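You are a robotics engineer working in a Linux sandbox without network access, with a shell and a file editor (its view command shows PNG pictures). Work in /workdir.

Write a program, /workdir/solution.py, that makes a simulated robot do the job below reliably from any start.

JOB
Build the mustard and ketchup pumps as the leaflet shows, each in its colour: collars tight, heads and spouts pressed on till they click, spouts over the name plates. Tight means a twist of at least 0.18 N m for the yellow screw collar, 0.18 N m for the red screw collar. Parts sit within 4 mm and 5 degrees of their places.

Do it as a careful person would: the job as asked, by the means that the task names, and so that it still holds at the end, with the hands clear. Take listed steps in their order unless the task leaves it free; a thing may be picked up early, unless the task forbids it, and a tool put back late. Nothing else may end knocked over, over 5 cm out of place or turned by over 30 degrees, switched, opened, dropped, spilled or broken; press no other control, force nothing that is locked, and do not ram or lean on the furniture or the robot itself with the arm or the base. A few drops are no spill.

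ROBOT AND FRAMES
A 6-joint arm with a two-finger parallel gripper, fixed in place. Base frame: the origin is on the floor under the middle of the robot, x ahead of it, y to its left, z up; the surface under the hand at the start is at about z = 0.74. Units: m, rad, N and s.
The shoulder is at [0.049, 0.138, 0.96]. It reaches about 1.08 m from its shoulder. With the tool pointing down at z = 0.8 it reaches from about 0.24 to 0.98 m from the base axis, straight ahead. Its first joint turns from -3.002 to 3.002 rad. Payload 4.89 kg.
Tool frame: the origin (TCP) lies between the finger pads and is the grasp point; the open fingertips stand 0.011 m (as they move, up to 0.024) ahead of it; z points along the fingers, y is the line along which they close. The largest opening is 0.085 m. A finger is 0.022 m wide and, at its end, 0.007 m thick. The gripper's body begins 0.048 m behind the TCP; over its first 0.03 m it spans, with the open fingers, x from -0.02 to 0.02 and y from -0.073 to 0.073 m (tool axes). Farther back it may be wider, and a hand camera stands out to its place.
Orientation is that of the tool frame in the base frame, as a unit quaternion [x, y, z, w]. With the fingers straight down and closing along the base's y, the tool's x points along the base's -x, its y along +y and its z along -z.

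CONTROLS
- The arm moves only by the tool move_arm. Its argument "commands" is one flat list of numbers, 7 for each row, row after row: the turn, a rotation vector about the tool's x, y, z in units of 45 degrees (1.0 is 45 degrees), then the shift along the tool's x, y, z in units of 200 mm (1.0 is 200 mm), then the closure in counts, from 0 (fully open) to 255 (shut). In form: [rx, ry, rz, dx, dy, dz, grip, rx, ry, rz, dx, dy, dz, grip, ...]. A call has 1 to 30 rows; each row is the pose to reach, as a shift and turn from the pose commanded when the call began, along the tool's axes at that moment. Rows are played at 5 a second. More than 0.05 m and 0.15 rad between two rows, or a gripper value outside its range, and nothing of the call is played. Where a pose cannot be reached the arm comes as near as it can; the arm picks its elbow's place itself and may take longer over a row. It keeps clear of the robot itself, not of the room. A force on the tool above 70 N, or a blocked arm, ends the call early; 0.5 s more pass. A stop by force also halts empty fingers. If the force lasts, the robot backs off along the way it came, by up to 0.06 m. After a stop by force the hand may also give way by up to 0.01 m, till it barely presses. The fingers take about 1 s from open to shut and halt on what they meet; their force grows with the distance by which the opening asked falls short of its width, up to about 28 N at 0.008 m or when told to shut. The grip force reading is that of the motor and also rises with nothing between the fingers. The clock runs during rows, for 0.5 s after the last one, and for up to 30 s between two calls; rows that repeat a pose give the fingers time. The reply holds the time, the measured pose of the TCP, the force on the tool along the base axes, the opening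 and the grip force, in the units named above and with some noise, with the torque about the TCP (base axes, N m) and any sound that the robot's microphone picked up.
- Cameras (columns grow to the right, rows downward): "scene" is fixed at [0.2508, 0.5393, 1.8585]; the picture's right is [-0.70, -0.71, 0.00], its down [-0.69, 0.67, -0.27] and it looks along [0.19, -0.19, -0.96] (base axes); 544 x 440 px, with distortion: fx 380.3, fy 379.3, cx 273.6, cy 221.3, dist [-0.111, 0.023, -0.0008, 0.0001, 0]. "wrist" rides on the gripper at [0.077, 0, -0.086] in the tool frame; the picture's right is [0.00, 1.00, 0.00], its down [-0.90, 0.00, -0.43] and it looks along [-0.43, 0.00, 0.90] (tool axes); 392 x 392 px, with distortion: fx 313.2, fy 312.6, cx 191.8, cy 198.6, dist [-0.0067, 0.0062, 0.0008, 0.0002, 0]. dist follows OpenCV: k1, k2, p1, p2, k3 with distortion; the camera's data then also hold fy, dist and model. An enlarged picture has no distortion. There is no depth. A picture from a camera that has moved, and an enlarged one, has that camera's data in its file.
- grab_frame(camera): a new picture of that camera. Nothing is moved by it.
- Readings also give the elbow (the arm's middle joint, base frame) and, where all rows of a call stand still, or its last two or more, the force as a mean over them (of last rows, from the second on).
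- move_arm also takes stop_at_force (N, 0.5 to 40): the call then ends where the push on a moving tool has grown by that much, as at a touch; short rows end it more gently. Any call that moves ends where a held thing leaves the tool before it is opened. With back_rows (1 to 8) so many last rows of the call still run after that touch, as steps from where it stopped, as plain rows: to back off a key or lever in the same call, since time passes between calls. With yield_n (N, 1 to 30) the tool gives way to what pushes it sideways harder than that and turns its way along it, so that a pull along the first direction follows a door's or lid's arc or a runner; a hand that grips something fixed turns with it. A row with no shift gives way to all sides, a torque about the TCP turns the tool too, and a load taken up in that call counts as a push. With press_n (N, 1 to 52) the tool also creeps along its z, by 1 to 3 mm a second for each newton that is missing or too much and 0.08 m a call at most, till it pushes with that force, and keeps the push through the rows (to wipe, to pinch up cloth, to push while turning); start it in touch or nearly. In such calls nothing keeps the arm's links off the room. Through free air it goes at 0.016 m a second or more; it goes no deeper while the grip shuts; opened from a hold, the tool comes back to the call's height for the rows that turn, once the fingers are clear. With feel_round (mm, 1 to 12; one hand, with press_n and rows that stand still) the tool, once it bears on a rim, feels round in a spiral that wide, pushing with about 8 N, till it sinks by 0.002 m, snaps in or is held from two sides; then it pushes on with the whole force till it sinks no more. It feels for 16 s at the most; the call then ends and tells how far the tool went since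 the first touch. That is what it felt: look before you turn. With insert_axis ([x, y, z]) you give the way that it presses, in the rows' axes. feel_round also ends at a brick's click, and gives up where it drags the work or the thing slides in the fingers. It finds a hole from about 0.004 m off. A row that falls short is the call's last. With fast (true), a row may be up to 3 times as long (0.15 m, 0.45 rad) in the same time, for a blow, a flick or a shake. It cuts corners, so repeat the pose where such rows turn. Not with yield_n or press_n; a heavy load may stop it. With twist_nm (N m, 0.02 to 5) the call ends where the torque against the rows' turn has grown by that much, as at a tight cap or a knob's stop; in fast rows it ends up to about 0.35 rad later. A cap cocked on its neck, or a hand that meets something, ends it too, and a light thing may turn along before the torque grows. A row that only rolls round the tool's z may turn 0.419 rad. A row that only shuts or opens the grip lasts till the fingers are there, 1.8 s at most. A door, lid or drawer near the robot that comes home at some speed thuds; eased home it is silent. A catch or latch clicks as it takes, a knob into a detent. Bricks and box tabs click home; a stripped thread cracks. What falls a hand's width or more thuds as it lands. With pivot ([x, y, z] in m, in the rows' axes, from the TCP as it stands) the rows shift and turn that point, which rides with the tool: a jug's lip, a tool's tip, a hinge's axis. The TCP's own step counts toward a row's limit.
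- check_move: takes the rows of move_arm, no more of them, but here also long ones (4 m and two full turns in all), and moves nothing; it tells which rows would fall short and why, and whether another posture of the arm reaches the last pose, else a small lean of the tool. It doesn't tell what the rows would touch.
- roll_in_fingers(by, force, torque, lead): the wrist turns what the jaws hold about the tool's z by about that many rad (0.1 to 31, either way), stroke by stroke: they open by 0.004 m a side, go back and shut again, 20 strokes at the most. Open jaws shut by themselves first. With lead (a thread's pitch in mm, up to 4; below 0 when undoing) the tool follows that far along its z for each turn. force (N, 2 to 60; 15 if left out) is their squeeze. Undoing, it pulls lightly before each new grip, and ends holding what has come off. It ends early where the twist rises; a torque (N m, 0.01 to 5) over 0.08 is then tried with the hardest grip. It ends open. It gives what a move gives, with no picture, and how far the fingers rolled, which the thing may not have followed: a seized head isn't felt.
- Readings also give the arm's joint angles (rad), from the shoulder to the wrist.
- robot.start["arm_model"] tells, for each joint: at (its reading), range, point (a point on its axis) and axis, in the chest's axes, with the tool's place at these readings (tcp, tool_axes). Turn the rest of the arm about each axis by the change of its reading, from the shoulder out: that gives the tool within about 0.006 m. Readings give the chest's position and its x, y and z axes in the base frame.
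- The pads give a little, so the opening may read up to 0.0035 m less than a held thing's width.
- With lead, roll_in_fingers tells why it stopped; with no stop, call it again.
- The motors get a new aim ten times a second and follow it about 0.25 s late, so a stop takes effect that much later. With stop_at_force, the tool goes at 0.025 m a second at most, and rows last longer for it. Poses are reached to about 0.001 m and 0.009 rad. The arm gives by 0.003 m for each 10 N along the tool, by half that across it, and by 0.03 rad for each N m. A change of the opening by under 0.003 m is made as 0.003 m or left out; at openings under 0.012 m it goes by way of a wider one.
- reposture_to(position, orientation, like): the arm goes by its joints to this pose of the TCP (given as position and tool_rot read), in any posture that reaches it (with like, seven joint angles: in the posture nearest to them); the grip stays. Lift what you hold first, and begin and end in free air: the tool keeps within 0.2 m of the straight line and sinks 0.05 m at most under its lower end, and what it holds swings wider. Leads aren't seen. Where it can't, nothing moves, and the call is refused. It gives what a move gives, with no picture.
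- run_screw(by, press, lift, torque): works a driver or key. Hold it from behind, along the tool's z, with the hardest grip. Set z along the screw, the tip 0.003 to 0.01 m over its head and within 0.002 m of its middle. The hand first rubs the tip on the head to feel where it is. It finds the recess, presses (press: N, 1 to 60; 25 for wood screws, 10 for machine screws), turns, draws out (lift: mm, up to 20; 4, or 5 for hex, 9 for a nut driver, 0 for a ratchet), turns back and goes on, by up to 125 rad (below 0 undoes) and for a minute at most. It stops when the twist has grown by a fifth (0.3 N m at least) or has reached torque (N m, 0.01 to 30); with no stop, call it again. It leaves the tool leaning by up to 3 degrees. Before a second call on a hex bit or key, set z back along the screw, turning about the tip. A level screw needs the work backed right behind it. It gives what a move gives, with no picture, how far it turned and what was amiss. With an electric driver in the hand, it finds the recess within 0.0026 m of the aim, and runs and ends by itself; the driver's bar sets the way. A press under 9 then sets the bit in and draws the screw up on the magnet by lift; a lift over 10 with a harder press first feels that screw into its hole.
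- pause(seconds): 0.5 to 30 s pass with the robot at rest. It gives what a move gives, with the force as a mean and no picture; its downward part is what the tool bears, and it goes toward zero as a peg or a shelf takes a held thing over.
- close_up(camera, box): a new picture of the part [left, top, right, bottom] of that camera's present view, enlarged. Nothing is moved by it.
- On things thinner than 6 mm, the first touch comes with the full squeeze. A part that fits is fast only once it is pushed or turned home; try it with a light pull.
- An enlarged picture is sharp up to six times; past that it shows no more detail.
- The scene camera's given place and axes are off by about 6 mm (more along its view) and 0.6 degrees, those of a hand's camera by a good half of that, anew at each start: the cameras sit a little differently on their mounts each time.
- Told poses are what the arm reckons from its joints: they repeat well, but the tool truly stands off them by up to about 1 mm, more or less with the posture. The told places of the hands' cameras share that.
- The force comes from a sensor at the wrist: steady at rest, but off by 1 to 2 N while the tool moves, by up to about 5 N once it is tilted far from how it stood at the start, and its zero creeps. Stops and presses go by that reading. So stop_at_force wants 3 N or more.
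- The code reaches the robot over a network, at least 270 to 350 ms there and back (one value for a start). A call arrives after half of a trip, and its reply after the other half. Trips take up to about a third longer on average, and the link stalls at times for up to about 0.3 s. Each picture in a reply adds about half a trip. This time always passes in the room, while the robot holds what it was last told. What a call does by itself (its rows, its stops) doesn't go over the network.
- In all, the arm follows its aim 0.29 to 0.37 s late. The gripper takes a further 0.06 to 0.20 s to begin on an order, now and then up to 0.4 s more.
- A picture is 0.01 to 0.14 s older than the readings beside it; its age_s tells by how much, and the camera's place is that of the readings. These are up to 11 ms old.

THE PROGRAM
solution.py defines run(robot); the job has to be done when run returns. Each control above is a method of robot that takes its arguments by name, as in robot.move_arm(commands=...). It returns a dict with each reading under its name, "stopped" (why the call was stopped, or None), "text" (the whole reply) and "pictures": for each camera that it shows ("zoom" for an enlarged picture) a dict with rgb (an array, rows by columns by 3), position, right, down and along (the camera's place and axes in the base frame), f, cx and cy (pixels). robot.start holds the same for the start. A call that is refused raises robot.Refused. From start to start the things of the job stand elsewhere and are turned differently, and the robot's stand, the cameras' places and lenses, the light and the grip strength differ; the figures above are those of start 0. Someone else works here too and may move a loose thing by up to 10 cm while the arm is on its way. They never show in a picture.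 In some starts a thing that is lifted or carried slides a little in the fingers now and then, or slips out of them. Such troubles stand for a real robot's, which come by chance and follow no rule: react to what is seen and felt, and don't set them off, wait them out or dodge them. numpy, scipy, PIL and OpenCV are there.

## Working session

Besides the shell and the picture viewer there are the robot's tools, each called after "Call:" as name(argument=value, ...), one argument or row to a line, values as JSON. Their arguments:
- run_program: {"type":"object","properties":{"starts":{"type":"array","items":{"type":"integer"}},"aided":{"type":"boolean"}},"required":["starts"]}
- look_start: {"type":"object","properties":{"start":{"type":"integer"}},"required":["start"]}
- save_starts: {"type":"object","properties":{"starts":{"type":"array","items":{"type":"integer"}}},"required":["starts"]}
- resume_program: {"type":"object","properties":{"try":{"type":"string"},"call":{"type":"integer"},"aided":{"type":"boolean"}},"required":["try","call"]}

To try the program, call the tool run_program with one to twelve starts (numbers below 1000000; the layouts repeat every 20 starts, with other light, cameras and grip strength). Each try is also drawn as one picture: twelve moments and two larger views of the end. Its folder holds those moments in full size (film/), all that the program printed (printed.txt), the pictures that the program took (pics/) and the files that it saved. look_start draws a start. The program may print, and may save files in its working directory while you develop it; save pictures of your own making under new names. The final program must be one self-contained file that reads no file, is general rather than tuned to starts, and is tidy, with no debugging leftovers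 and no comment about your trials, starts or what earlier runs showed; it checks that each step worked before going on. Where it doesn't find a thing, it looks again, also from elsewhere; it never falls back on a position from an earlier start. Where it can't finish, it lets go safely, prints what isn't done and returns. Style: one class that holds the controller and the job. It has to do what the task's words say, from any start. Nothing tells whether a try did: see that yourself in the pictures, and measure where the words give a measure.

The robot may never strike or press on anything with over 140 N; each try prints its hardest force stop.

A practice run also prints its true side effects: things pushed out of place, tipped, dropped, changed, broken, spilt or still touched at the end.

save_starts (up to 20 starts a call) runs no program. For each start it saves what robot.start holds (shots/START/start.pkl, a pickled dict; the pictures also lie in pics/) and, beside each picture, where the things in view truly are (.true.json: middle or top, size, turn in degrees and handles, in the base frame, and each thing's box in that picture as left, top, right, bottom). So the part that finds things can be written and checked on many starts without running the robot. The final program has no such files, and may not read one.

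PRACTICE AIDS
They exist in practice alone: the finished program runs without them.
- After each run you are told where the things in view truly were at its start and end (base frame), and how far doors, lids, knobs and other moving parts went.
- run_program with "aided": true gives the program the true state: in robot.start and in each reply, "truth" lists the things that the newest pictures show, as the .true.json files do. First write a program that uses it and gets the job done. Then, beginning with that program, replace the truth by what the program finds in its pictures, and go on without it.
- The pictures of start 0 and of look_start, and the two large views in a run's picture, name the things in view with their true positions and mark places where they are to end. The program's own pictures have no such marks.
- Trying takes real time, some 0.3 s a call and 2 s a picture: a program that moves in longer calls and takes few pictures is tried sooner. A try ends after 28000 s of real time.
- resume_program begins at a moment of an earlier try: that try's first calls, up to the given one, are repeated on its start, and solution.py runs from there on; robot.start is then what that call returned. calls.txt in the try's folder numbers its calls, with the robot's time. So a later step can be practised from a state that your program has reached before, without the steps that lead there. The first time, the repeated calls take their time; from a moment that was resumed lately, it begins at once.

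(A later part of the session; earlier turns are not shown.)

```bash
cd /workdir && cat src/b_see.py src/c_move.py
```

```text
class PumpBuilder:
    """The arm's controller and the job."""

    def __init__(self, robot):
        self.robot = robot
        self.things = []
        self.pumps = {colour: {} for colour in COLOURS}
        self.chosen = {}
        self.table = None
        self.held = None
        self.hold = None
        self.clicked = False
        self.mount_error = np.eye(4)
        self.white = np.ones(3, np.float32)
        self.tries = np.random.default_rng(0).normal(size=(1500, 12))
        self.tries[0] = 0
        self.note(robot.start)
        self.lens = self.view_from(robot.start['pictures']['wrist'])
        self.mount = inverse(self.tool) @ self.lens.camera
        self.aperture = WIDEST
        self.aim = self.tool

    def note(self, reply):
        self.tool = pose(reply['position'], Rotation.from_quat(reply['tool_rot']).as_rotvec())
        self.opening = reply['grip_width']
        self.clicked |= any(sound in str(reply.get('heard')) for sound in ('snap', 'click'))
        if self.held:
            self.held.pose = self.tool @ inverse(self.hold.tool)
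        return reply

    def others(self, *but):
        """The things whose places are known, apart from some."""
        return [thing for thing in self.things
                if not thing.lost and not any(thing is other for other in but)]

    def built(self):
        return [part for pump in self.pumps.values() for part in pump.values()]

    # ------------------------------------------------------------------------------ pictures

    def view_from(self, picture):
        axes = np.c_[picture['right'], picture['down'], picture['along']]
        image = cv2.GaussianBlur(picture['rgb'].astype(np.float32), (0, 0), 0.8)
        return SimpleNamespace(
            image=image, paint=paint_of(image / self.white),
            camera=pose(picture['position'], Rotation.from_matrix(axes).as_rotvec()),
            focal=np.array([picture['f'], picture.get('fy', picture['f'])]),
            centre=np.array([picture['cx'], picture['cy']]),
            dist=picture.get('dist', np.zeros(5)), tool=self.tool, opening=self.opening)

    def photo(self, *things):
        """A picture from the wrist, enlarged on some things or else whole."""
        self.note(self.robot.pause(seconds=0.5))
        if not things:
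            return self.view_from(self.robot.grab_frame(camera='wrist')['pictures']['wrist'])
        self.lens.camera = self.tool @ self.mount
        points = np.vstack([carried(t.pose, SHAPES[t.kind].skin) for t in things])
        size = self.lens.image.shape[0]
        pixels = self.project(self.lens, points).clip(0, size)
        low, high = pixels.min(axis=0), pixels.max(axis=0)
        half = int(np.clip((high - low).max() / 2 + 25, 50, size / 2))
        u, v = np.clip((low + high) / 2, half, size - half).astype(int).tolist()
        reply = self.robot.close_up(camera='wrist', box=[u - half, v - half, u + half, v + half])
        return self.view_from(reply['pictures']['zoom'])

    def camera_of(self, view):
        return view.camera @ self.mount_error

    def project(self, view, points):
        camera = self.camera_of(view)
        local = (points - camera[:3, 3]) @ camera[:3, :3]
        flat = local[..., :2] / local[..., 2:].clip(1e-3)
        k1, k2, p1, p2, k3 = view.dist
        r2 = np.sum(flat ** 2, axis=-1, keepdims=True).clip(0, 2)
        scale = 1 + r2 * (k1 + r2 * (k2 + r2 * k3)) + 2 * (flat @ (p2, p1))[..., None]
        return ((flat * scale + r2 * (p2, p1)) * view.focal + view.centre).astype(np.float32)

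    def sample(self, view, layers, points):
        pixels = self.project(view, points).reshape(len(points), -1, 2)
        values = cv2.remap(layers, pixels, None, cv2.INTER_LINEAR, borderMode=cv2.BORDER_REPLICATE)
        return values.reshape(*points.shape[:-1], -1)

    @staticmethod
    def unhidden(points, eye, hiders):
        """Which points no solid hides from the eye; hiders are (solids, frame, margin)."""
        sight = unit(eye - points)[:, None] * np.geomspace(2 * MM, 0.2, 30)[:, None]
        free = np.ones(len(points), bool)
        for solids, frame, margin in hiders:
            free &= distance_to(solids, frame, points[:, None] + sight).min(axis=1) > margin
        return free

    def visible(self, thing, view, points):
        """Which of a thing's points a picture shows."""
        hiders = [(SHAPES[thing.kind].solids, thing.pose, -0.4 * MM),
                  (fingers(view.opening), view.tool, 0.5 * MM)]
        hiders += [(SHAPES[other.kind].solids, other.pose, -0.4 * MM) for other in self.others(thing)
                   if self.gap(thing, other) < 0.1]
        pixels = self.project(view, points)
        shown = np.all((pixels > 4) & (pixels < np.array(view.image.shape[1::-1]) - 5), axis=1)
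        if shown.any():
            shown[shown] = self.unhidden(points[shown], self.camera_of(view)[:3, 3], hiders)
        return shown

    @staticmethod
    def middle(thing):
        return carried(thing.pose, SHAPES[thing.kind].middle[None])[0]

    def gap(self, one, other):
        """The room between the balls that enclose two things."""
        return (np.linalg.norm(self.middle(one) - self.middle(other))
                - SHAPES[one.kind].radius - SHAPES[other.kind].radius)

    @staticmethod
    def contour(thing, eye):
        """Points and tangents of a thing's edges and flanks, as seen from the eye."""
        form = SHAPES[thing.kind]
        curves = [*form.edges, *(form.soft_edges if thing.pose[2, 2] < 0.98 else ())]
        for start, end, diameter in form.tubes:
            axis = unit(np.subtract(end, start))
            toward = (eye - thing.pose[:3, 3]) @ thing.pose[:3, :3] / MM - start
            toward -= axis * (toward @ axis)
            sin = diameter / 2 / max(np.linalg.norm(toward), diameter)
            for cos in np.sqrt(1 - sin ** 2) * np.array([-1, 1]):
                flank = diameter / 2 * (cos * np.cross(axis, unit(toward)) + sin * unit(toward))
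                curves.append(line(start + flank, end + flank))
        curves = np.vstack(curves)
        points = carried(thing.pose, curves[:, :3] * MM)
        tangents = curves[:, 3:] @ thing.pose[:3, :3].T
        broadside = np.linalg.norm(np.cross(unit(eye - points), tangents), axis=1) > 0.2
        return points[broadside], tangents[broadside]

    def edges_near(self, view, points, tangents, normals, reach):
        """Offsets and strengths of the clearest edges across each point of a contour."""
        pixel = np.linalg.norm(points - view.camera[:3, 3], axis=1).mean() / view.focal[0]
        step = max(pixel / 2, reach / 80)
        across = np.arange(-int(reach / step) - 8, int(reach / step) + 9) * step
        along = np.linspace(-1, 1, 5) * max(0.6 * MM, 1.5 * pixel)
        grid = (points[:, None, None] + across[:, None, None] * normals[:, None, None]
                + along[:, None] * tangents[:, None, None])
        profile = self.sample(view, view.image, grid).mean(axis=2)
        slope = np.linalg.norm(profile[:, 2:] - profile[:, :-2], axis=2) * max(pixel / step, 1) / 2
        before, here, after = slope[:, :-2], slope[:, 1:-1], slope[:, 2:]
        summit = ((after - before) / (2 * here - before - after).clip(1e-6)).clip(-1, 1) / 2
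        rival = cv2.dilate(here, np.ones((1, 2 * int(4 * pixel / step) + 1), np.uint8))
        strength = ((here > before) & (here >= after)) * here ** 2 / (here ** 2 + 9)
        strength *= np.sqrt(here / rival.clip(1e-6))
        best = np.argsort(-strength, axis=1)[:, :8]
        return (np.take_along_axis(across[2:-2] + step * summit, best, axis=1),
                np.take_along_axis(strength, best, axis=1), np.full(len(points), pixel))

    def fit(self, thing, views, spread, pivot=None, mount_spread=(0,) * 6):
        """Moves a thing's pose onto the edges in some pictures; tells how well it matches.

        The spreads are the expected errors (mm and degrees) of the thing, along and about the
        axes of the pivot, and of the camera on its mount.
        """
        pivot = pose(thing.pose[:3, 3]) if pivot is None else pivot
        spread = np.r_[spread, mount_spread] * np.tile(np.repeat([MM, DEG], 3), 2)
        extent = max(spread[:3].max(), spread[3:6].max() * SHAPES[thing.kind].radius, spread[6:9].max())
        moved, match, scatter = np.zeros(12), 0.0, 1.0
        while scatter * extent > 0.2 * MM:
            rows = []
            for view in views:
                camera = self.camera_of(view)
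                points, tangents = self.contour(thing, camera[:3, 3])
                shown = self.visible(thing, view, points)
                if shown.sum() < 8:
                    continue
                points, tangents = points[shown], tangents[shown]
                normals = unit(np.cross(camera[:3, 3] - points, tangents))
                slopes = [sign * vectors @ frame[:3, :3] for sign, frame in ((1, pivot), (-1, camera))
                          for vectors in (normals, np.cross(points - frame[:3, 3], normals))]
                reach = 3 * scatter * extent + 1 * MM
                rows.append((np.hstack(slopes) * spread,
                             *self.edges_near(view, points, tangents, normals, reach)))
            thing.seen = sum(len(row[0]) for row in rows)
            if not rows:
                return 0.0
            step, match = self.align(*map(np.concatenate, zip(*rows)), moved, scatter, extent)
            moved += step
            step = step * spread
            shifted = pivot @ pose(step[:3], step[3:6])
            thing.pose = shifted @ inverse(pivot) @ thing.pose
            pivot = shifted
            self.mount_error = self.mount_error @ pose(step[6:9], step[9:])
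            scatter *= 0.55
        return match

    def align(self, slopes, offsets, strengths, pixels, moved, scatter, extent):
        """The step, in spreads, that best lays a contour on edges: searched, then solved."""
        blur = np.maximum(max(0.4 * scatter * extent, 0.25 * MM), 0.6 * pixels)[:, None]

        def pull(shift, some=slice(None)):
            miss = (shift[..., None] - offsets[some]) / blur[some]
            return strengths[some] * np.exp(-0.5 * miss ** 2)

        some = slice(None, None, 1 + len(slopes) // 160)
        tries = self.tries * scatter
        merit = pull(tries @ slopes[some].T, some).max(axis=2).mean(axis=1)
        step = tries[np.argmax(merit - 0.004 * np.sum((moved + tries) ** 2, axis=1))]
        for _ in range(4):
            pulls = pull(slopes @ step)
            wanted = np.take_along_axis(offsets, pulls.argmax(axis=1)[:, None], axis=1)[:, 0]
            weighted = slopes.T * pulls.max(axis=1) / (1.2 * MM) ** 2
            step = np.linalg.solve(weighted @ slopes + np.eye(12), weighted @ wanted - moved)
        return step, pull(slopes @ step).max(axis=1).mean()

    @staticmethod
    def spots(thing):
        """Points on a thing's painted surfaces, by the channel of their paint."""
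        spots = {}
        for solid in SHAPES[thing.kind].solids:
            if solid.paint:
                channel = PAINTS.index(thing.colour if solid.paint == 'own' else solid.paint)
                points = skin([solid], max(4 * MM, solid.half.max() / 6))
                spots.setdefault(channel, []).append(carried(thing.pose, points))
        return {channel: np.vstack(points) for channel, points in spots.items()}

    def shown_spots(self, thing, view):
        """The spots that face the camera and that nothing hides."""
        eye = self.camera_of(view)[:3, 3]
        for channel, points in self.spots(thing).items():
            outward = points + 2 * MM * unit(eye - points)
            facing = distance_to(SHAPES[thing.kind].solids, thing.pose, outward) > 0.7 * MM
            points = points[facing & self.visible(thing, view, points)]
            if len(points):
                yield channel, points

    def paint_match(self, thing, views):
        """The share of a thing's visible surface that has the paint it should."""
        plain, chrome = [np.full(4, 0.35)], [np.ones(8)]
        for view in views:
            for channel, points in self.shown_spots(thing, view):
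                hits = chrome if PAINTS[channel] == 'chrome' else plain
                hits.append(self.sample(view, view.paint, points)[:, channel])
        return np.concatenate(plain).mean() * np.concatenate(chrome).mean() ** 0.5

    def chart(self, views, corner, cells, cell, level):
        """The edges (as doubled angles) and the paints that pictures show on a level plane."""
        total = np.zeros((cells[1], cells[0], len(PAINTS) + 3), np.float32)
        plane = np.array([[cell, 0, corner[0]], [0, cell, corner[1]], [0, 0, level], [0, 0, 1]])
        for view in views:
            camera = self.camera_of(view)
            free = np.ones(view.image.shape[:2], np.float32)
            hiders = [(solid, view.tool) for solid in fingers(view.opening)]
            hiders += [(solid, t.pose) for t in self.others() for solid in SHAPES[t.kind].solids]
            for solid, frame in hiders:
                points = carried(frame, skin([solid], max(solid.corner, solid.half.max() / 2)))
                if points[:, 2].max() > level + 5 * MM:
                    points[:, 2] = points[:, 2].clip(level)
                    pixels = self.project(view, points).clip(-3000, 3000).astype(np.int32)
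                    cv2.fillConvexPoly(free, cv2.convexHull(pixels), 0)
            lens = np.c_[np.diag(np.r_[view.focal, 0])[:, :2], np.r_[view.centre, 1]]
            warp = lens @ inverse(camera)[:3] @ plane
            soft = cv2.GaussianBlur(view.image, (0, 0), 0.4 * cell * view.focal[0] / (camera[2, 3] - level))
            image, paint, free = (
                cv2.warpPerspective(layer, warp, cells, flags=cv2.INTER_LINEAR | cv2.WARP_INVERSE_MAP)
                for layer in (soft, view.paint, free))
            dx, dy = (cv2.Sobel(image, -1, *order, scale=1 / 8) for order in ((1, 0), (0, 1)))
            xx, yy, xy = (np.einsum('ijk,ijk->ij', *pair) for pair in ((dx, dx), (dy, dy), (dx, dy)))
            edges = np.dstack([yy - xx, -2 * xy]) / (xx + yy + 60)[..., None]
            total += np.dstack([edges, paint, free]) * cv2.erode(free, None)[..., None]
        return np.ascontiguousarray(np.moveaxis(total[..., :-1] / total[..., -1:].clip(0.5), -1, 0))

    def stencil(self, thing, level_step):
        """A thing from straight above: its edge points with their directions, and its spots."""
        eye = thing.pose[:3, 3] + 5 * UP
        hiders = [(SHAPES[thing.kind].solids, thing.pose, -0.4 * MM)]
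        points, tangents = self.contour(thing, eye)
        shown = self.unhidden(points, eye, hiders)
        groups = {None: np.c_[points, np.arctan2(tangents[:, 1], tangents[:, 0])][shown]}
        for channel, points in self.spots(thing).items():
            inside = distance_to(hiders[0][0], thing.pose, points - 3 * MM * UP) < -1 * MM
            shown = self.unhidden(points, eye, hiders) & inside
< truncated lines 276-280 >
....astype(int)]
        return {key: rows for key, rows in groups.items() if len(rows)}

    @staticmethod
    def stencil_score(stencil, charts, yaw, cell, rim):
        """How well a stencil, turned by a yaw, matches the charts at every place inside their rim."""
        score = 1
        for channel, rows in stencil.items():
            total = 0
            places = np.round(carried(yawed(yaw), rows[:, :3])[:, :2] / cell).astype(int) + rim
            for (x, y), (level, angle) in zip(places, rows[:, 2:].tolist()):
                window = charts(level)[:, y:y - 2 * rim, x:x - 2 * rim]
                if channel is None:
                    total += window[0] * np.float32(np.cos(2 * (angle + yaw)))
                    total += window[1] * np.float32(np.sin(2 * (angle + yaw)))
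                else:
                    total += window[2 + channel]
            score *= (total.clip(0) / len(rows)) ** (1 if channel is None else 1 / max(len(stencil) - 1, 1))
        return score

    def candidates(self, kind, colour, views, area, rests):
        """Guesses, the likeliest first, at a thing that rests in an area in one of some ways."""
        form = SHAPES[kind]
        cell = np.clip(form.radius / 26, 2 * MM, 5 * MM)
        rim = int(form.radius / cell) + 3
        corner = np.array(area[:2])
        cells = tuple((((area[2:] - corner) / cell).astype(int) + 2 * rim).tolist())
        charts = lru_cache(60)(partial(self.chart, views, corner - rim * cell, cells, cell))
        guesses = []
        for rest in rests:
            stencil = self.stencil(thing_at(kind, colour, rest), 1.5 * cell)
            period = form.period if abs(rest[2, 2]) > 0.99 else 2 * np.pi
            best = best_yaw = np.float32(0)
            for yaw in np.arange(0, period or 0.01, min(1.6 * cell / form.radius, 0.15)):
                score = self.stencil_score(stencil, charts, yaw, cell, rim)
                best, best_yaw = np.maximum(best, score), np.where(score > best, yaw, best_yaw)
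            for y, x in np.argwhere((best == cv2.dilate(best, np.ones((9, 9)))) & (best > 0.08)):
                place = pose((*(corner + cell * np.array([x, y])), 0), (0, 0, best_yaw[y, x]))
                guesses.append(thing_at(kind, colour, place @ rest, merit=best[y, x]))
        return (guess for guess in by_merit(guesses) if self.plausible(guess))

    def plausible(self, guess):
        """Whether a thing could be there: on the table or on another thing, and not inside one."""
        middle = self.middle(guess)
        points = carried(guess.pose, SHAPES[guess.kind].skin)
        drop = points[:, 2].min() - TABLE
        for other in self.others():
            if self.gap(guess, other) < 0.01:
                solids = SHAPES[other.kind].solids
                if np.mean(distance_to(solids, other.pose, 0.7 * points + 0.3 * middle) < 0) > 0.15:
                    return False
                drop = min(drop, distance_to(solids, other.pose, points).min())
        return drop < 8 * MM and self.on_table(middle, -0.01)

    def outline_table(self, views):
        """The outline of the table's top, as a convex polygon."""
        cell, corner = 8 * MM, np.array(WORK_AREA[:2]) - 0.2
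        green = self.chart(views, corner, (175, 240), cell, TABLE)[2 + PAINTS.index('table')] > 0.6
        green = cv2.morphologyEx(green.astype(np.uint8), cv2.MORPH_OPEN, np.ones((5, 5)))
        if green.sum() < 2000:
            raise RuntimeError('the table was not found')
        return (corner + cell * cv2.convexHull(cv2.findNonZero(green))).astype(np.float32)

    def on_table(self, point, margin):
        return cv2.pointPolygonTest(self.table, tuple(point[:2]), True) > margin

    def find(self, kind, colour, views, inclines=(0,)):
        """Guesses, the best first, at a thing anywhere on the table."""
        guesses = list(islice(self.candidates(kind, colour, views, WORK_AREA, ways_to_lie(kind, inclines)),
                              8 * len(inclines)))
        for guess in guesses:
            guess.merit *= self.paint_match(guess, views)
        guesses = by_merit(guesses)[:3 * len(inclines)]
        for guess in guesses:
            guess.merit *= self.fit(guess, views, (3, 3, 0, 0, 0, 2))
        return by_merit(guesses)

    def in_blocks(self, kind, colour):
        """Guesses at a plunger or a spout in the free holes of the drying blocks."""
        guesses = [thing_at(kind, colour, block.pose @ pose(np.array(hole) * MM, (0, 0, yaw)))
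                   for block in self.others() if block.kind == 'block'
                   for hole in BLOCK_HOLES.get(kind, ())
                   for yaw in ((0, np.pi) if SHAPES[kind].period else (0,))]
        return [guess for guess in guesses
                if all(np.linalg.norm((guess.pose - other.pose)[:3, 3]) > 0.01
                       for other in self.others() if other.kind == kind)]

    def weigh(self, guesses, views, spread):
        """Fits guesses to some pictures; gives those that differ, by the edges that bear them out."""
        guesses = [guess for guess in guesses if self.paint_match(guess, views) > 0.1]
        for guess in guesses:
            guess.match = self.fit(guess, views, spread, pose(self.middle(guess)))
            guess.paint = self.paint_match(guess, views)
            likelihood = 1.15 if guess.pose[2, 2] > 0.99 else 1
            sunk = TABLE - carried(guess.pose, SHAPES[guess.kind].skin)[:, 2].min()
            guess.merit = (guess.seen * (guess.match - 0.2) * min(0.4 + guess.paint, 1) * likelihood
                           * np.interp(sunk, (2 * MM, 8 * MM), (1, 0.5)))
        kept = []
        for guess in by_merit(guesses):
            if not any(self.alike(guess, other) for other in kept):
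                kept.append(guess)
        return kept

    def alike(self, one, other):
        """Whether two guesses at a thing come to the same."""
        change = inverse(one.pose) @ other.pose
        return (np.linalg.norm(self.middle(one) - self.middle(other)) < 6 * MM and change[2, 2] > 0.98
                and (SHAPES[one.kind].period < 2 * np.pi or change[0, 0] > 0.95))

    def find_in_block(self, kind, colour, views):
        """Guesses, the best first, at a part standing in a drying block."""
        guesses = self.weigh(self.in_blocks(kind, colour), views, (1.5, 1.5, 0, 1, 1, 4))
        return sorted((guess for guess in guesses if guess.match > 0.45),
                      key=lambda guess: -guess.match * min(guess.paint, 0.3))

    # ------------------------------------------------------------------------------ moving

    @staticmethod
    def between(start, goal, shares):
        """Poses along a way on which the last joint keeps off its limits.

        A short way is straight; a long one curves round the robot.
        """
        roll = np.diff(arm_at(np.array([start, goal])).roll)[0]
        swing = turn_of(inverse(start) @ goal @ yawed(-roll))
        poses = np.array([start @ pose(turn=share * swing) @ yawed(share * roll) for share in shares])
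        poses[:, :3, 3] = start[:3, 3] + shares[:, None] * (goal - start)[:3, 3]
        if np.linalg.norm((goal - start)[:2, 3]) > 0.12:
            first, last = (complex(*(end[:3, 3] - SHOULDER)[:2]) for end in (start, goal))
            places = first * (last / first) ** shares
            poses[:, :2, 3] = SHOULDER[:2] + np.c_[places.real, places.imag]
        return poses

    def way(self, start, goal, shift, turn):
        """Poses from start to goal, in steps of at most that shift and turn."""
        poses = self.between(start, goal, np.linspace(0, 1, 11))
        steps = inverse(poses[:-1]) @ poses[1:]
        count = int(10 * max(np.linalg.norm(steps[:, :3, 3], axis=1).max() / shift,
                             np.linalg.norm(turn_of(steps), axis=1).max() / turn)) + 1
        return self.between(start, goal, np.arange(1, count + 1) / count)

    def play(self, poses, **options):
        """One call of the arm through some poses, with the grip as it is asked to be."""
        strained = np.linalg.norm((self.aim - self.tool)[:3, 3]) > 2.5 * MM
        steps = inverse(self.aim if strained else self.tool) @ poses
        closure = round(255 * (1 - self.aperture / WIDEST))
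        rows = np.c_[turn_of(steps) / (45 * DEG), steps[:, :3, 3] / 0.2, np.full(len(steps), closure)]
        reply = self.note(self.robot.move_arm(commands=rows.ravel().tolist(), **options))
        fell_short = 'out of reach' in reply['text']
        guarded = options and not reply['stopped'] and not fell_short
        self.aim = poses[-1] if guarded else self.tool
        if self.held and self.opening < self.hold.width - 6 * MM:
            self.lose('it slipped out of the fingers')
        if reply['stopped'] and self.held and 'force' not in reply['stopped']:
            self.lose(reply['stopped'])
        if fell_short or (reply['stopped'] and not options):
            raise RuntimeError(f"the arm did not get there ({reply['stopped']})")
        return reply

    def lose(self, why):
        part, self.held = self.held, None
        part.lost = True
        raise RuntimeError(f'the {part.kind} was lost: {why}')

    def move(self, goal, force=None):
        """Moves the tool straight to a pose; with a force, slowly and only up to that touch."""
        options = {'stop_at_force': force} if force else {}
        shift = 5 * MM if force else 30 * MM if self.held else 42 * MM
        poses = self.way(self.tool, goal, shift, 0.13)
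        for chunk in np.array_split(poses, 1 + len(poses) // (30 if force else 22)):
            reply = self.play(chunk, **options)
            if reply['stopped']:
                break
        return reply

    def back_off(self, distance):
        """Draws the hand back along its fingers, as far as the arm reaches."""
        poses = np.array([backed(self.tool, way) for way in np.linspace(distance, 0, 9)])
        self.move(poses[np.argmax(arm_at(poses).in_reach)])

    def settle(self, goal):
        """Moves to a pose and takes out what error is left."""
        for _ in range(3):
            self.move(goal)
            error = inverse(goal) @ self.tool
            if np.linalg.norm(error[:3, 3]) < 0.5 * MM and np.linalg.norm(turn_of(error)) < 0.005:
                break

    def set_grip(self, aperture):
        self.aperture = min(aperture, WIDEST)
        return self.play(self.tool[None])

    def hand_points(self, opening, laden):
        """Points on the hand and its load, in the tool frame."""
        hand = hand_skin(round(opening, 3))
        if not laden:
            return hand
        return np.vstack([hand, carried(inverse(self.hold.tool), SHAPES[self.held.kind].skin)])

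    def clearance(self, tools, opening, laden=False, close_to=()):
        """The least room round the arm, the hand and its load at each pose; -1 out of reach.

        The fingertips may all but touch the table and the things that they work on.
        """
        arm = arm_at(tools)
        hand = self.hand_points(opening, laden)
        points = np.concatenate([carried(tools, hand), arm.balls], axis=1)
        radii = np.broadcast_to(np.r_[3 * MM * (hand[:, 2] < -45 * MM), arm.radii], points.shape[:2])
        tips = np.broadcast_to(np.r_[hand[:, 2] > finger_reach(opening) - 16 * MM, arm.radii < 0], radii.shape)
        room = points[..., 2] - TABLE - radii
        room += 8 * MM * (tips & (room > 1 * MM))
        for thing in self.others(self.held):
            near = np.linalg.norm(points - self.middle(thing), axis=2) - radii < SHAPES[thing.kind].radius + 0.03
            gaps = distance_from(thing, points[near]) - radii[near]
            if any(thing is other for other in close_to):
                gaps += 8 * MM * (tips[near] & (gaps > 1 * MM))
            room[near] = np.minimum(room[near], gaps)
        return np.where(arm.in_reach, room.min(axis=1).clip(-0.5, 0.03), -1)

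    def raised(self, tool, height):
        """The pose lifted till all in the hand is above a height, and moved in or out to be in reach."""
        points = self.hand_points(self.opening, bool(self.held))
        tool = lifted(tool, max(0, height - carried(tool, points)[:, 2].min()))
        inward = unit((SHOULDER - tool[:3, 3]) * (1, 1, 0))
        ways = np.arange(-0.25, 0.255, 0.01)
        options = np.array([pose(inward * way) @ tool for way in ways])
        well_in_reach = np.convolve(arm_at(options).in_reach, np.ones(5), 'same') == 5
        return options[np.argmin(np.abs(ways) - well_in_reach)]

    def travel(self, goal):
        """Goes to a pose by the lowest way that is clear; the empty hand stays over all parts."""
        routes = []
        for height in np.arange(0.045 if self.held else 0.17, 0.34, 0.04):
            stops = [self.tool, self.raised(self.tool, TABLE + height), self.raised(goal, TABLE + height), goal]
            poses = np.vstack([self.way(a, b, 15 * MM, 0.12) for a, b in zip(stops, stops[1:])])
            rooms = self.clearance(poses, self.opening, laden=bool(self.held))
            rooms = rooms[np.argmax(rooms > -1):]
            room = -1 if rooms.min() == -1 else rooms[2:-2].min(initial=25 * MM)
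            routes.append((room - 0.02 * height, room, stops))
            if room >= 25 * MM:
                break
        _, room, stops = max(routes, key=lambda route: route[0])
        if room <= 0:
            raise RuntimeError('no clear way was found')
        for before, stop in zip(stops, stops[1:]):
            if not np.allclose(before, stop, atol=1e-4):
                self.move(stop)

    def viewpoint(self, target, heading, pitch, distance):
        """The tool pose from which the camera looks at a point."""
        ahead = pose(turn=np.full(3, 120 * DEG / np.sqrt(3)))
        camera = pose(target) @ yawed(heading) @ pitched(pitch) @ ahead @ pose((0, 0, -distance))
        return camera @ inverse(self.mount)

    def look_at(self, target, turn, pitch, distance, lowest, *things):
        """Takes a picture of a point, as nearly from the given side as the arm can; or None."""
        heading = np.arctan2(*(target - SHOULDER)[1::-1])
        options = np.array([self.viewpoint(target, heading + share * turn * DEG,
                                           (pitch + change) * DEG, distance + farther)
                            for share in (1, 0.6, 0) for change in (0, -7, 7, -14, -21, -28)
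                            for farther in (0, 0.05, 0.1)])
        usable = (self.clearance(options, WIDEST) > 0.025) & (options[:, 2, 3] > lowest)
        if not usable.any():
            return None
        self.travel(options[np.argmax(usable)])
        if self.aperture < WIDEST:
            self.set_grip(WIDEST)
        return self.photo(*things)

    def look_round(self, target, turns, pitch, distance, *things):
        """Pictures of a point from several sides."""
        views = [self.look_at(target, turn, pitch, distance, TABLE + 0.19, *things) for turn in turns]
        return [view for view in views if view]
```

```bash
cd /workdir && sed -n 1,270p src/d_job.py
```

```text
    # ------------------------------------------------------------------------------ finding

    def sweep(self, round_):
        """Pictures of the whole table from above; every round looks from other places."""
        turn, shift = ((0, 0), (60, 0.12), (-60, -0.12))[round_]
        views = []
        for row, x in enumerate((0.46, 0.72, 0.98)):
            for y in (-0.3, 0.02, 0.34, 0.66)[::-1 if row % 2 else 1]:
                target = np.array([x - abs(shift) / 2, y + shift, TABLE])
                views.append(self.look_at(target, turn, 78, 0.51, TABLE + 0.33))
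        return [view for view in views if view]

    def locate(self, kind, colour, sweeps):
        """Adds a thing to the known ones, sweeping the table again while it is not found."""
        find = self.find_in_block if kind in BLOCK_HOLES else self.find
        while not (found := find(kind, colour, sum(sweeps, []))) or found[0].merit < 0.1 / len(sweeps):
            if len(sweeps) == 3:
                raise LookupError(f'a {kind} was not found')
            sweeps.append(self.sweep(len(sweeps)))
        self.things.append(found[0])
        return found[0]

    def calibrate(self, stand):
        """Finds how the camera sits on its mount and its colour cast, from views of the stand."""
        views = [self.look_at(self.middle(stand), turn, pitch, distance, TABLE + 0.2, stand)
                 for turn, pitch, distance in ((-130, 65, 0.33), (-55, 80, 0.29), (0, 48, 0.34),
                                               (65, 65, 0.36), (135, 65, 0.31))]
        views = [view for view in views if view]
        if not any(self.fit(stand, views, (5, 5, 0, 0, 0, 1.5), None, (4, 4, 8, 0.4, 0.4, 0.4)) > least
                   for least in (0.65, 0.65, 0.5)):
            raise RuntimeError('the camera could not be calibrated on the stand')
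        steel = np.vstack([self.sample(view, view.image, points) for view in views
                           for channel, points in self.shown_spots(stand, view) if PAINTS[channel] == 'pale'])
        steel = steel[(steel.min(axis=1) > 70) & (steel.max(axis=1) < 240)]
        if len(steel) > 20:
            self.white = np.median(steel / steel.mean(axis=1, keepdims=True), axis=0)

    def survey(self):
        """Finds every thing of the job."""
        self.move(self.raised(self.tool, TABLE + 0.36))
        sweeps = [self.sweep(0)]
        self.table = self.outline_table(sweeps[0])
        stand = self.locate('stand', None, sweeps)
        leaflet = self.locate('leaflet', None, sweeps)
        self.calibrate(stand)
        for view in sum(sweeps, []):
            view.paint = paint_of(view.image / self.white)
        self.fit(leaflet, sweeps[0], (10, 10, 0, 0, 0, 1))
        for pump in self.pumps.values():
            pump['stand'] = stand
        for kind in ('block', 'well', 'barrel'):
            for _ in COLOURS:
                self.locate(kind, None, sweeps)
        for kind in ('plate', 'collar', 'head'):
            for colour in COLOURS:
                self.locate(kind, colour, sweeps)
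        views = []
        for block in [thing for thing in self.things if thing.kind == 'block']:
            pair = self.look_round(self.middle(block) + 0.05 * UP, (-30, 30), 55, 0.33)
            self.fit(block, pair, (2, 2, 0, 0, 0, 1))
            views += pair
        for kind in BLOCK_HOLES:
            for colour in COLOURS:
                self.locate(kind, colour, [views])

    def refine(self, thing, view, shift, rise):
        """Refines a thing's pose if a picture shows it there; tells whether it does."""
        before = thing.pose
        standing = thing.pose[2, 2] > np.cos(6 * DEG)
        lean = 0.2 if standing and thing.kind not in BLOCK_HOLES and rise < 1 else 1.2
        yaw = 0 if standing and not SHAPES[thing.kind].period else 3
        pivot = None if standing else pose(self.middle(thing))
        match = self.fit(thing, [view], (shift, shift, rise, lean, lean, yaw), pivot)
        there = match > 0.33 and self.paint_match(thing, [view]) > 0.1
        if not there:
            thing.pose = before
        return there

    def confirm(self, thing, view, shift=3, rise=0.3, strict=True):
        """Refines a thing's pose; if the picture does not show it there, it counts as lost.

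        Unless strict, that is not so for a thing that is out of sight or was searched for before.
        """
        if not self.refine(thing, view, shift, rise) and (strict or thing.seen > 15 and not thing.searched):
            thing.lost = True
            raise RuntimeError(f'the {thing.kind} is not where it was expected')

    def lay_down(self, guess, views):
        """Lets a guess sink into a stable pose on its support, if the pictures allow that."""
        points = carried(guess.pose, SHAPES[guess.kind].skin)
        centre = points.mean(axis=0)
        level = min(TABLE + np.array(LEDGES) * MM, key=lambda level: abs(points[:, 2].min() - level))
        if abs(points[:, 2].min() - level) > 4 * MM:
            return
        leans = np.linspace(-3, 3, 25) * DEG
        turns = np.array([pose(turn=(x, y, 0)) for x in leans for y in leans])
        frame = pose(-centre) @ guess.pose
        for _ in range(8):
            heights = -carried(turns @ frame, SHAPES[guess.kind].skin)[..., 2].min(axis=1)
            frame = turns[heights.argmin()] @ frame
        place = pose((*centre[:2], level + heights.min()))
        laid = thing_at(guess.kind, guess.colour, place @ frame)
        if self.fit(laid, views, (1.5, 1.5, 0, 0, 0, 2), place) > 0.7 * guess.match:
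            guess.pose = laid.pose

    def find_mouth(self, well, views):
        """Turns a lying well's pose to the side that is open: the closed ones mirror the green table."""
        def warmth(frame, points):
            guess, points = thing_at('well', None, frame), carried(frame, points * MM)
            colours = np.vstack([self.sample(view, view.image, points)[self.visible(guess, view, points)]
                                 for view in views])
            return np.median(colours[:, 0] / colours[:, 1].clip(1)) if len(colours) > 30 else None

        mouth = np.array([(x, y, 95) for x in range(-18, 19, 6) for y in range(-36, 37, 8)])
        middle = pose(self.middle(well))
        frames = [middle @ yawed(angle * DEG) @ inverse(middle) @ well.pose
                  for angle in range(0, 360, 90 if abs(well.pose[2, 0]) > 0.9 else 180)]
        neutral = warmth(well.pose, SHAPES['well'].skin[carried(well.pose, SHAPES['well'].skin)[:, 2]
                                                         > 2 * middle[2, 3] - TABLE - 3 * MM] / MM) or 1
        well.pose = max(frames, key=lambda frame: warmth(frame, mouth) or neutral)

    def search_at(self, part, place):
        """Looks for a part near a place, however it may lie; tells whether it was found."""
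        views = self.look_round(np.r_[place[:2], TABLE], (0, 70, -70), 75, 0.42)
        area = (*(place[:2] - 0.16), *(place[:2] + 0.16))
        rests = [rest for height in LEDGES
                 for rest in ways_to_lie(part.kind, range(0, 181, 30 if height else 15), height)]
        found = list(self.candidates(part.kind, part.colour, views, area, rests))
        guesses = [thing_at(part.kind, part.colour, part.pose), *self.in_blocks(part.kind, part.colour)]
        for low, high, most in ((0.99, 2, 3), (0.3, 0.99, 5), (-0.3, 0.3, 8), (-0.9, -0.3, 4), (-2, -0.9, 3)):
            guesses += [guess for guess in found if low <= guess.pose[2, 2] < high][:most]
        guesses += [thing_at(part.kind, part.colour, self.seat(part.kind, colour)) for colour, pump
                    in self.pumps.items() if STEPS[part.kind].parent in pump and part.kind not in pump]
        guesses = self.weigh(guesses, views, (3, 3, 4, 5, 5, 5))
        while guesses and guesses[0].match > 0.3:
            spot = self.middle(guesses[0])
            rivals = [guess for guess in guesses if np.linalg.norm(self.middle(guess) - spot) < 0.06]
            guesses = [guess for guess in guesses if np.linalg.norm(self.middle(guess) - spot) >= 0.06]
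            close = self.look_round(spot, (-75, 0, 75), 60, 0.33, *rivals[:6])
            best = next(iter(self.weigh(rivals[:6], close, (2, 2, 2, 4, 4, 4))), None)
            if best and best.match > 0.39:
                self.lay_down(best, close)
                if part.kind == 'well' and abs(best.pose[2, 2]) < 0.1:
                    self.find_mouth(best, views + close)
                part.pose, part.lost, part.searched = best.pose, False, True
                return True
        return False

    def search(self, part):
        """Finds a lost part again: nearby first, then all over the table."""
        if self.search_at(part, self.middle(part)):
            return
        for round_ in range(3):
            guesses = self.find(part.kind, part.colour, self.sweep(round_), (0, 60, 90, 180))
            if any(self.search_at(part, self.middle(guess)) for guess in guesses[:2]):
                return
        raise LookupError(f'the {part.kind} was not found again')

    def search_stand(self):
        """Finds the stand again, and takes off the list of what is built a part that has left it."""
        built = [thing for thing in self.things if any(thing is part for part in self.built())]
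        doubted = [(colour, part) for colour, pump in self.pumps.items()
                   for part in pump.values() if part.lost and part.kind != 'stand']
        for thing in built:
            thing.lost = True
        if not (found := next(iter(self.find('stand', None, self.sweep(0))), None)):
            raise LookupError('the stand was not found again')
        self.fit(found, self.look_round(self.middle(found), (-60, 60), 65, 0.36), (3, 3, 0, 0, 0, 1))
        change = found.pose @ inverse(built[0].pose)
        for thing in built:
            thing.pose, thing.lost = change @ thing.pose, False
        for colour, part in doubted:
            part.lost = True
            self.search(part)
            if not self.in_place(part, colour):
                del self.pumps[colour][part.kind]

    # ------------------------------------------------------------------------------ planning

    def seat(self, kind, colour):
        """Where a part belongs, going by what it is put on."""
        pump, plan = self.pumps[colour], STEPS[kind]
        parent = pump[plan.parent]
        side = -1 if colour == 'yellow' else 1
        x, y, _ = carried(parent.pose, plan.mouth[None] * (side, 1, 1))[0]
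        yaw = yaw_of(pump['stand'].pose)
        if SHAPES[parent.kind].period:
            twist = (yaw_of(parent.pose) - yaw + np.pi / 2) % np.pi - np.pi / 2
            yaw += twist / 2 if kind == 'spout' else twist
        return pose((x, y, plan.seat), (0, 0, yaw))

    def in_place(self, part, colour):
        """Whether a part, as it was last seen, is home on its seat."""
        error = inverse(self.seat(part.kind, colour)) @ part.pose
        right_way_round = SHAPES[part.kind].period < 2 * np.pi or error[0, 0] > 0.9
        down = part.clicked if STEPS[part.kind].click else error[2, 3] < 3 * MM
        return down and right_way_round and error[2, 2] > 0.99 and np.linalg.norm(error[:3, 3]) < 12 * MM

    def effort(self, tools, room):
        """The cost of working at some poses: tilt, turning of the wrist and want of room."""
        tilt = angle_between(tools[:, :3, 2], -UP)
        roll = arm_at(tools).roll
        cost = ((tilt / (30 * DEG)) ** 2 + 4 * (1 - room.clip(max=0.02) / 0.02) ** 2
                + 0.05 * np.abs(roll - arm_at(self.tool[None]).roll) + 0.04 * roll ** 2)
        return np.where(room > 2.5 * MM, cost, np.inf)

    def landing(self, part, hold, colour):
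        """The cost and the turn of the easiest way to bring a part, so held, to its seat."""
        plan = STEPS[part.kind]
        seat = self.seat(part.kind, colour)
        yaws = np.arange(0, 2 * np.pi - 0.01, SHAPES[part.kind].period or 15 * DEG)
        if hold.for_now:
            yaws = np.arange(-45, 46, 15) * DEG
        tools = np.array([seat @ yawed(yaw) @ hold.tool for yaw in yaws])
        poised = lifted(tools, plan.stroke)
        room = np.min([self.clearance(poses, hold.width + 14 * MM, close_to=self.pumps[colour].values())
                       for poses in (tools, backed(tools, 0.04), backed(tools, 0.08),
                                     poised, backed(poised, 0.06))], axis=0)
        cost = self.effort(tools, room) + 3 * hold.for_now * np.abs(yaws)
        return cost.min(), yaws[cost.argmin()]

    def holds_for(self, part):
        """The grips with which a part can be taken, the easiest first.

        The fingers come with some opening to spare, and with less where there is no room for it.
        """
        options = []
        supports = [part] + [thing for thing in self.things if thing.kind in ('block', 'stand')]
        tilts = np.array([DOWNWARD @ pitched(tilt * DEG) for tilt in range(-180, 180, 5)])
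        for_now = part.kind == 'spout' and part.pose[2, 2] < 0.9
        for rank, (point, width, depth, closings) in enumerate(GRIPS[part.kind]):
            centre, width = np.array(point) * MM, width * MM
            forward = pose((0, 0, depth * MM - finger_reach(width)))
            holds = np.concatenate([pose(centre) @ closing @ tilts @ forward for closing in closings])
            tools = part.pose @ holds
            slant = np.abs(tools[:, 2, 1])
            holds = holds[(tools[:, 2, 2] < -np.cos(STEEPEST)) & (slant < min(slant.min() + 0.15, 0.7))
                          & arm_at(backed(tools, 0.11)).in_reach & arm_at(lifted(tools, 0.05)).in_reach]
            shut = carried(part.pose @ holds, skin(fingers(width), 8 * MM))
            holds = holds[distance_from(part, shut).min(axis=1) > -1.2 * MM]
            for spare, penalty in ((20 * MM, 0), (8 * MM, 3)):
                tools, room = part.pose @ holds, np.full(len(holds), 0.03)
                for way in (0, 0.03, 0.06, 0.09):
                    clear = room > 0
                    room[clear] = np.minimum(room[clear], self.clearance(
                        backed(tools[clear], way), width + spare, close_to=supports))
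                sight = angle_between((holds @ self.mount)[:, :3, 3] - centre, UP)
                costs = self.effort(tools, room) + penalty + 0.3 * rank + (1 - sight / (30 * DEG)).clip(0)
                options += [SimpleNamespace(cost=cost, tool=hold, width=width, spare=spare,
                                            centre=centre, for_now=for_now)
                            for cost, hold in zip(costs, holds) if cost < np.inf]
                holds = holds[costs == np.inf]
        return sorted(options, key=lambda hold: hold.cost)

    def choose_hold(self, part, colour):
        """The grip with which a part is most easily both taken and put in; or None."""
        best, least = None, np.inf
        for hold in self.holds_for(part):
            tilt = angle_between(hold.tool[:3, 2], -UP)
            if tilt < STEEPEST and hold.cost + 0.2 + (tilt / (30 * DEG)) ** 2 < least:
                total = hold.cost + self.landing(part, hold, colour)[0]
                if total < least:
                    best, least = hold, total
        return best

    def free_place(self, part, hold, turn):
        """A pose on a clear part of the table at which a held part can be put, so turned; or None."""
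        places = np.array([(x, y, TABLE) for x in np.arange(0.3, 0.8, 0.04) for y in np.arange(-0.5, 0.8, 0.04)
                           if self.on_table((x, y), 0.1) and 0.45 < np.hypot(x - SHOULDER[0], y) < 0.75])
```

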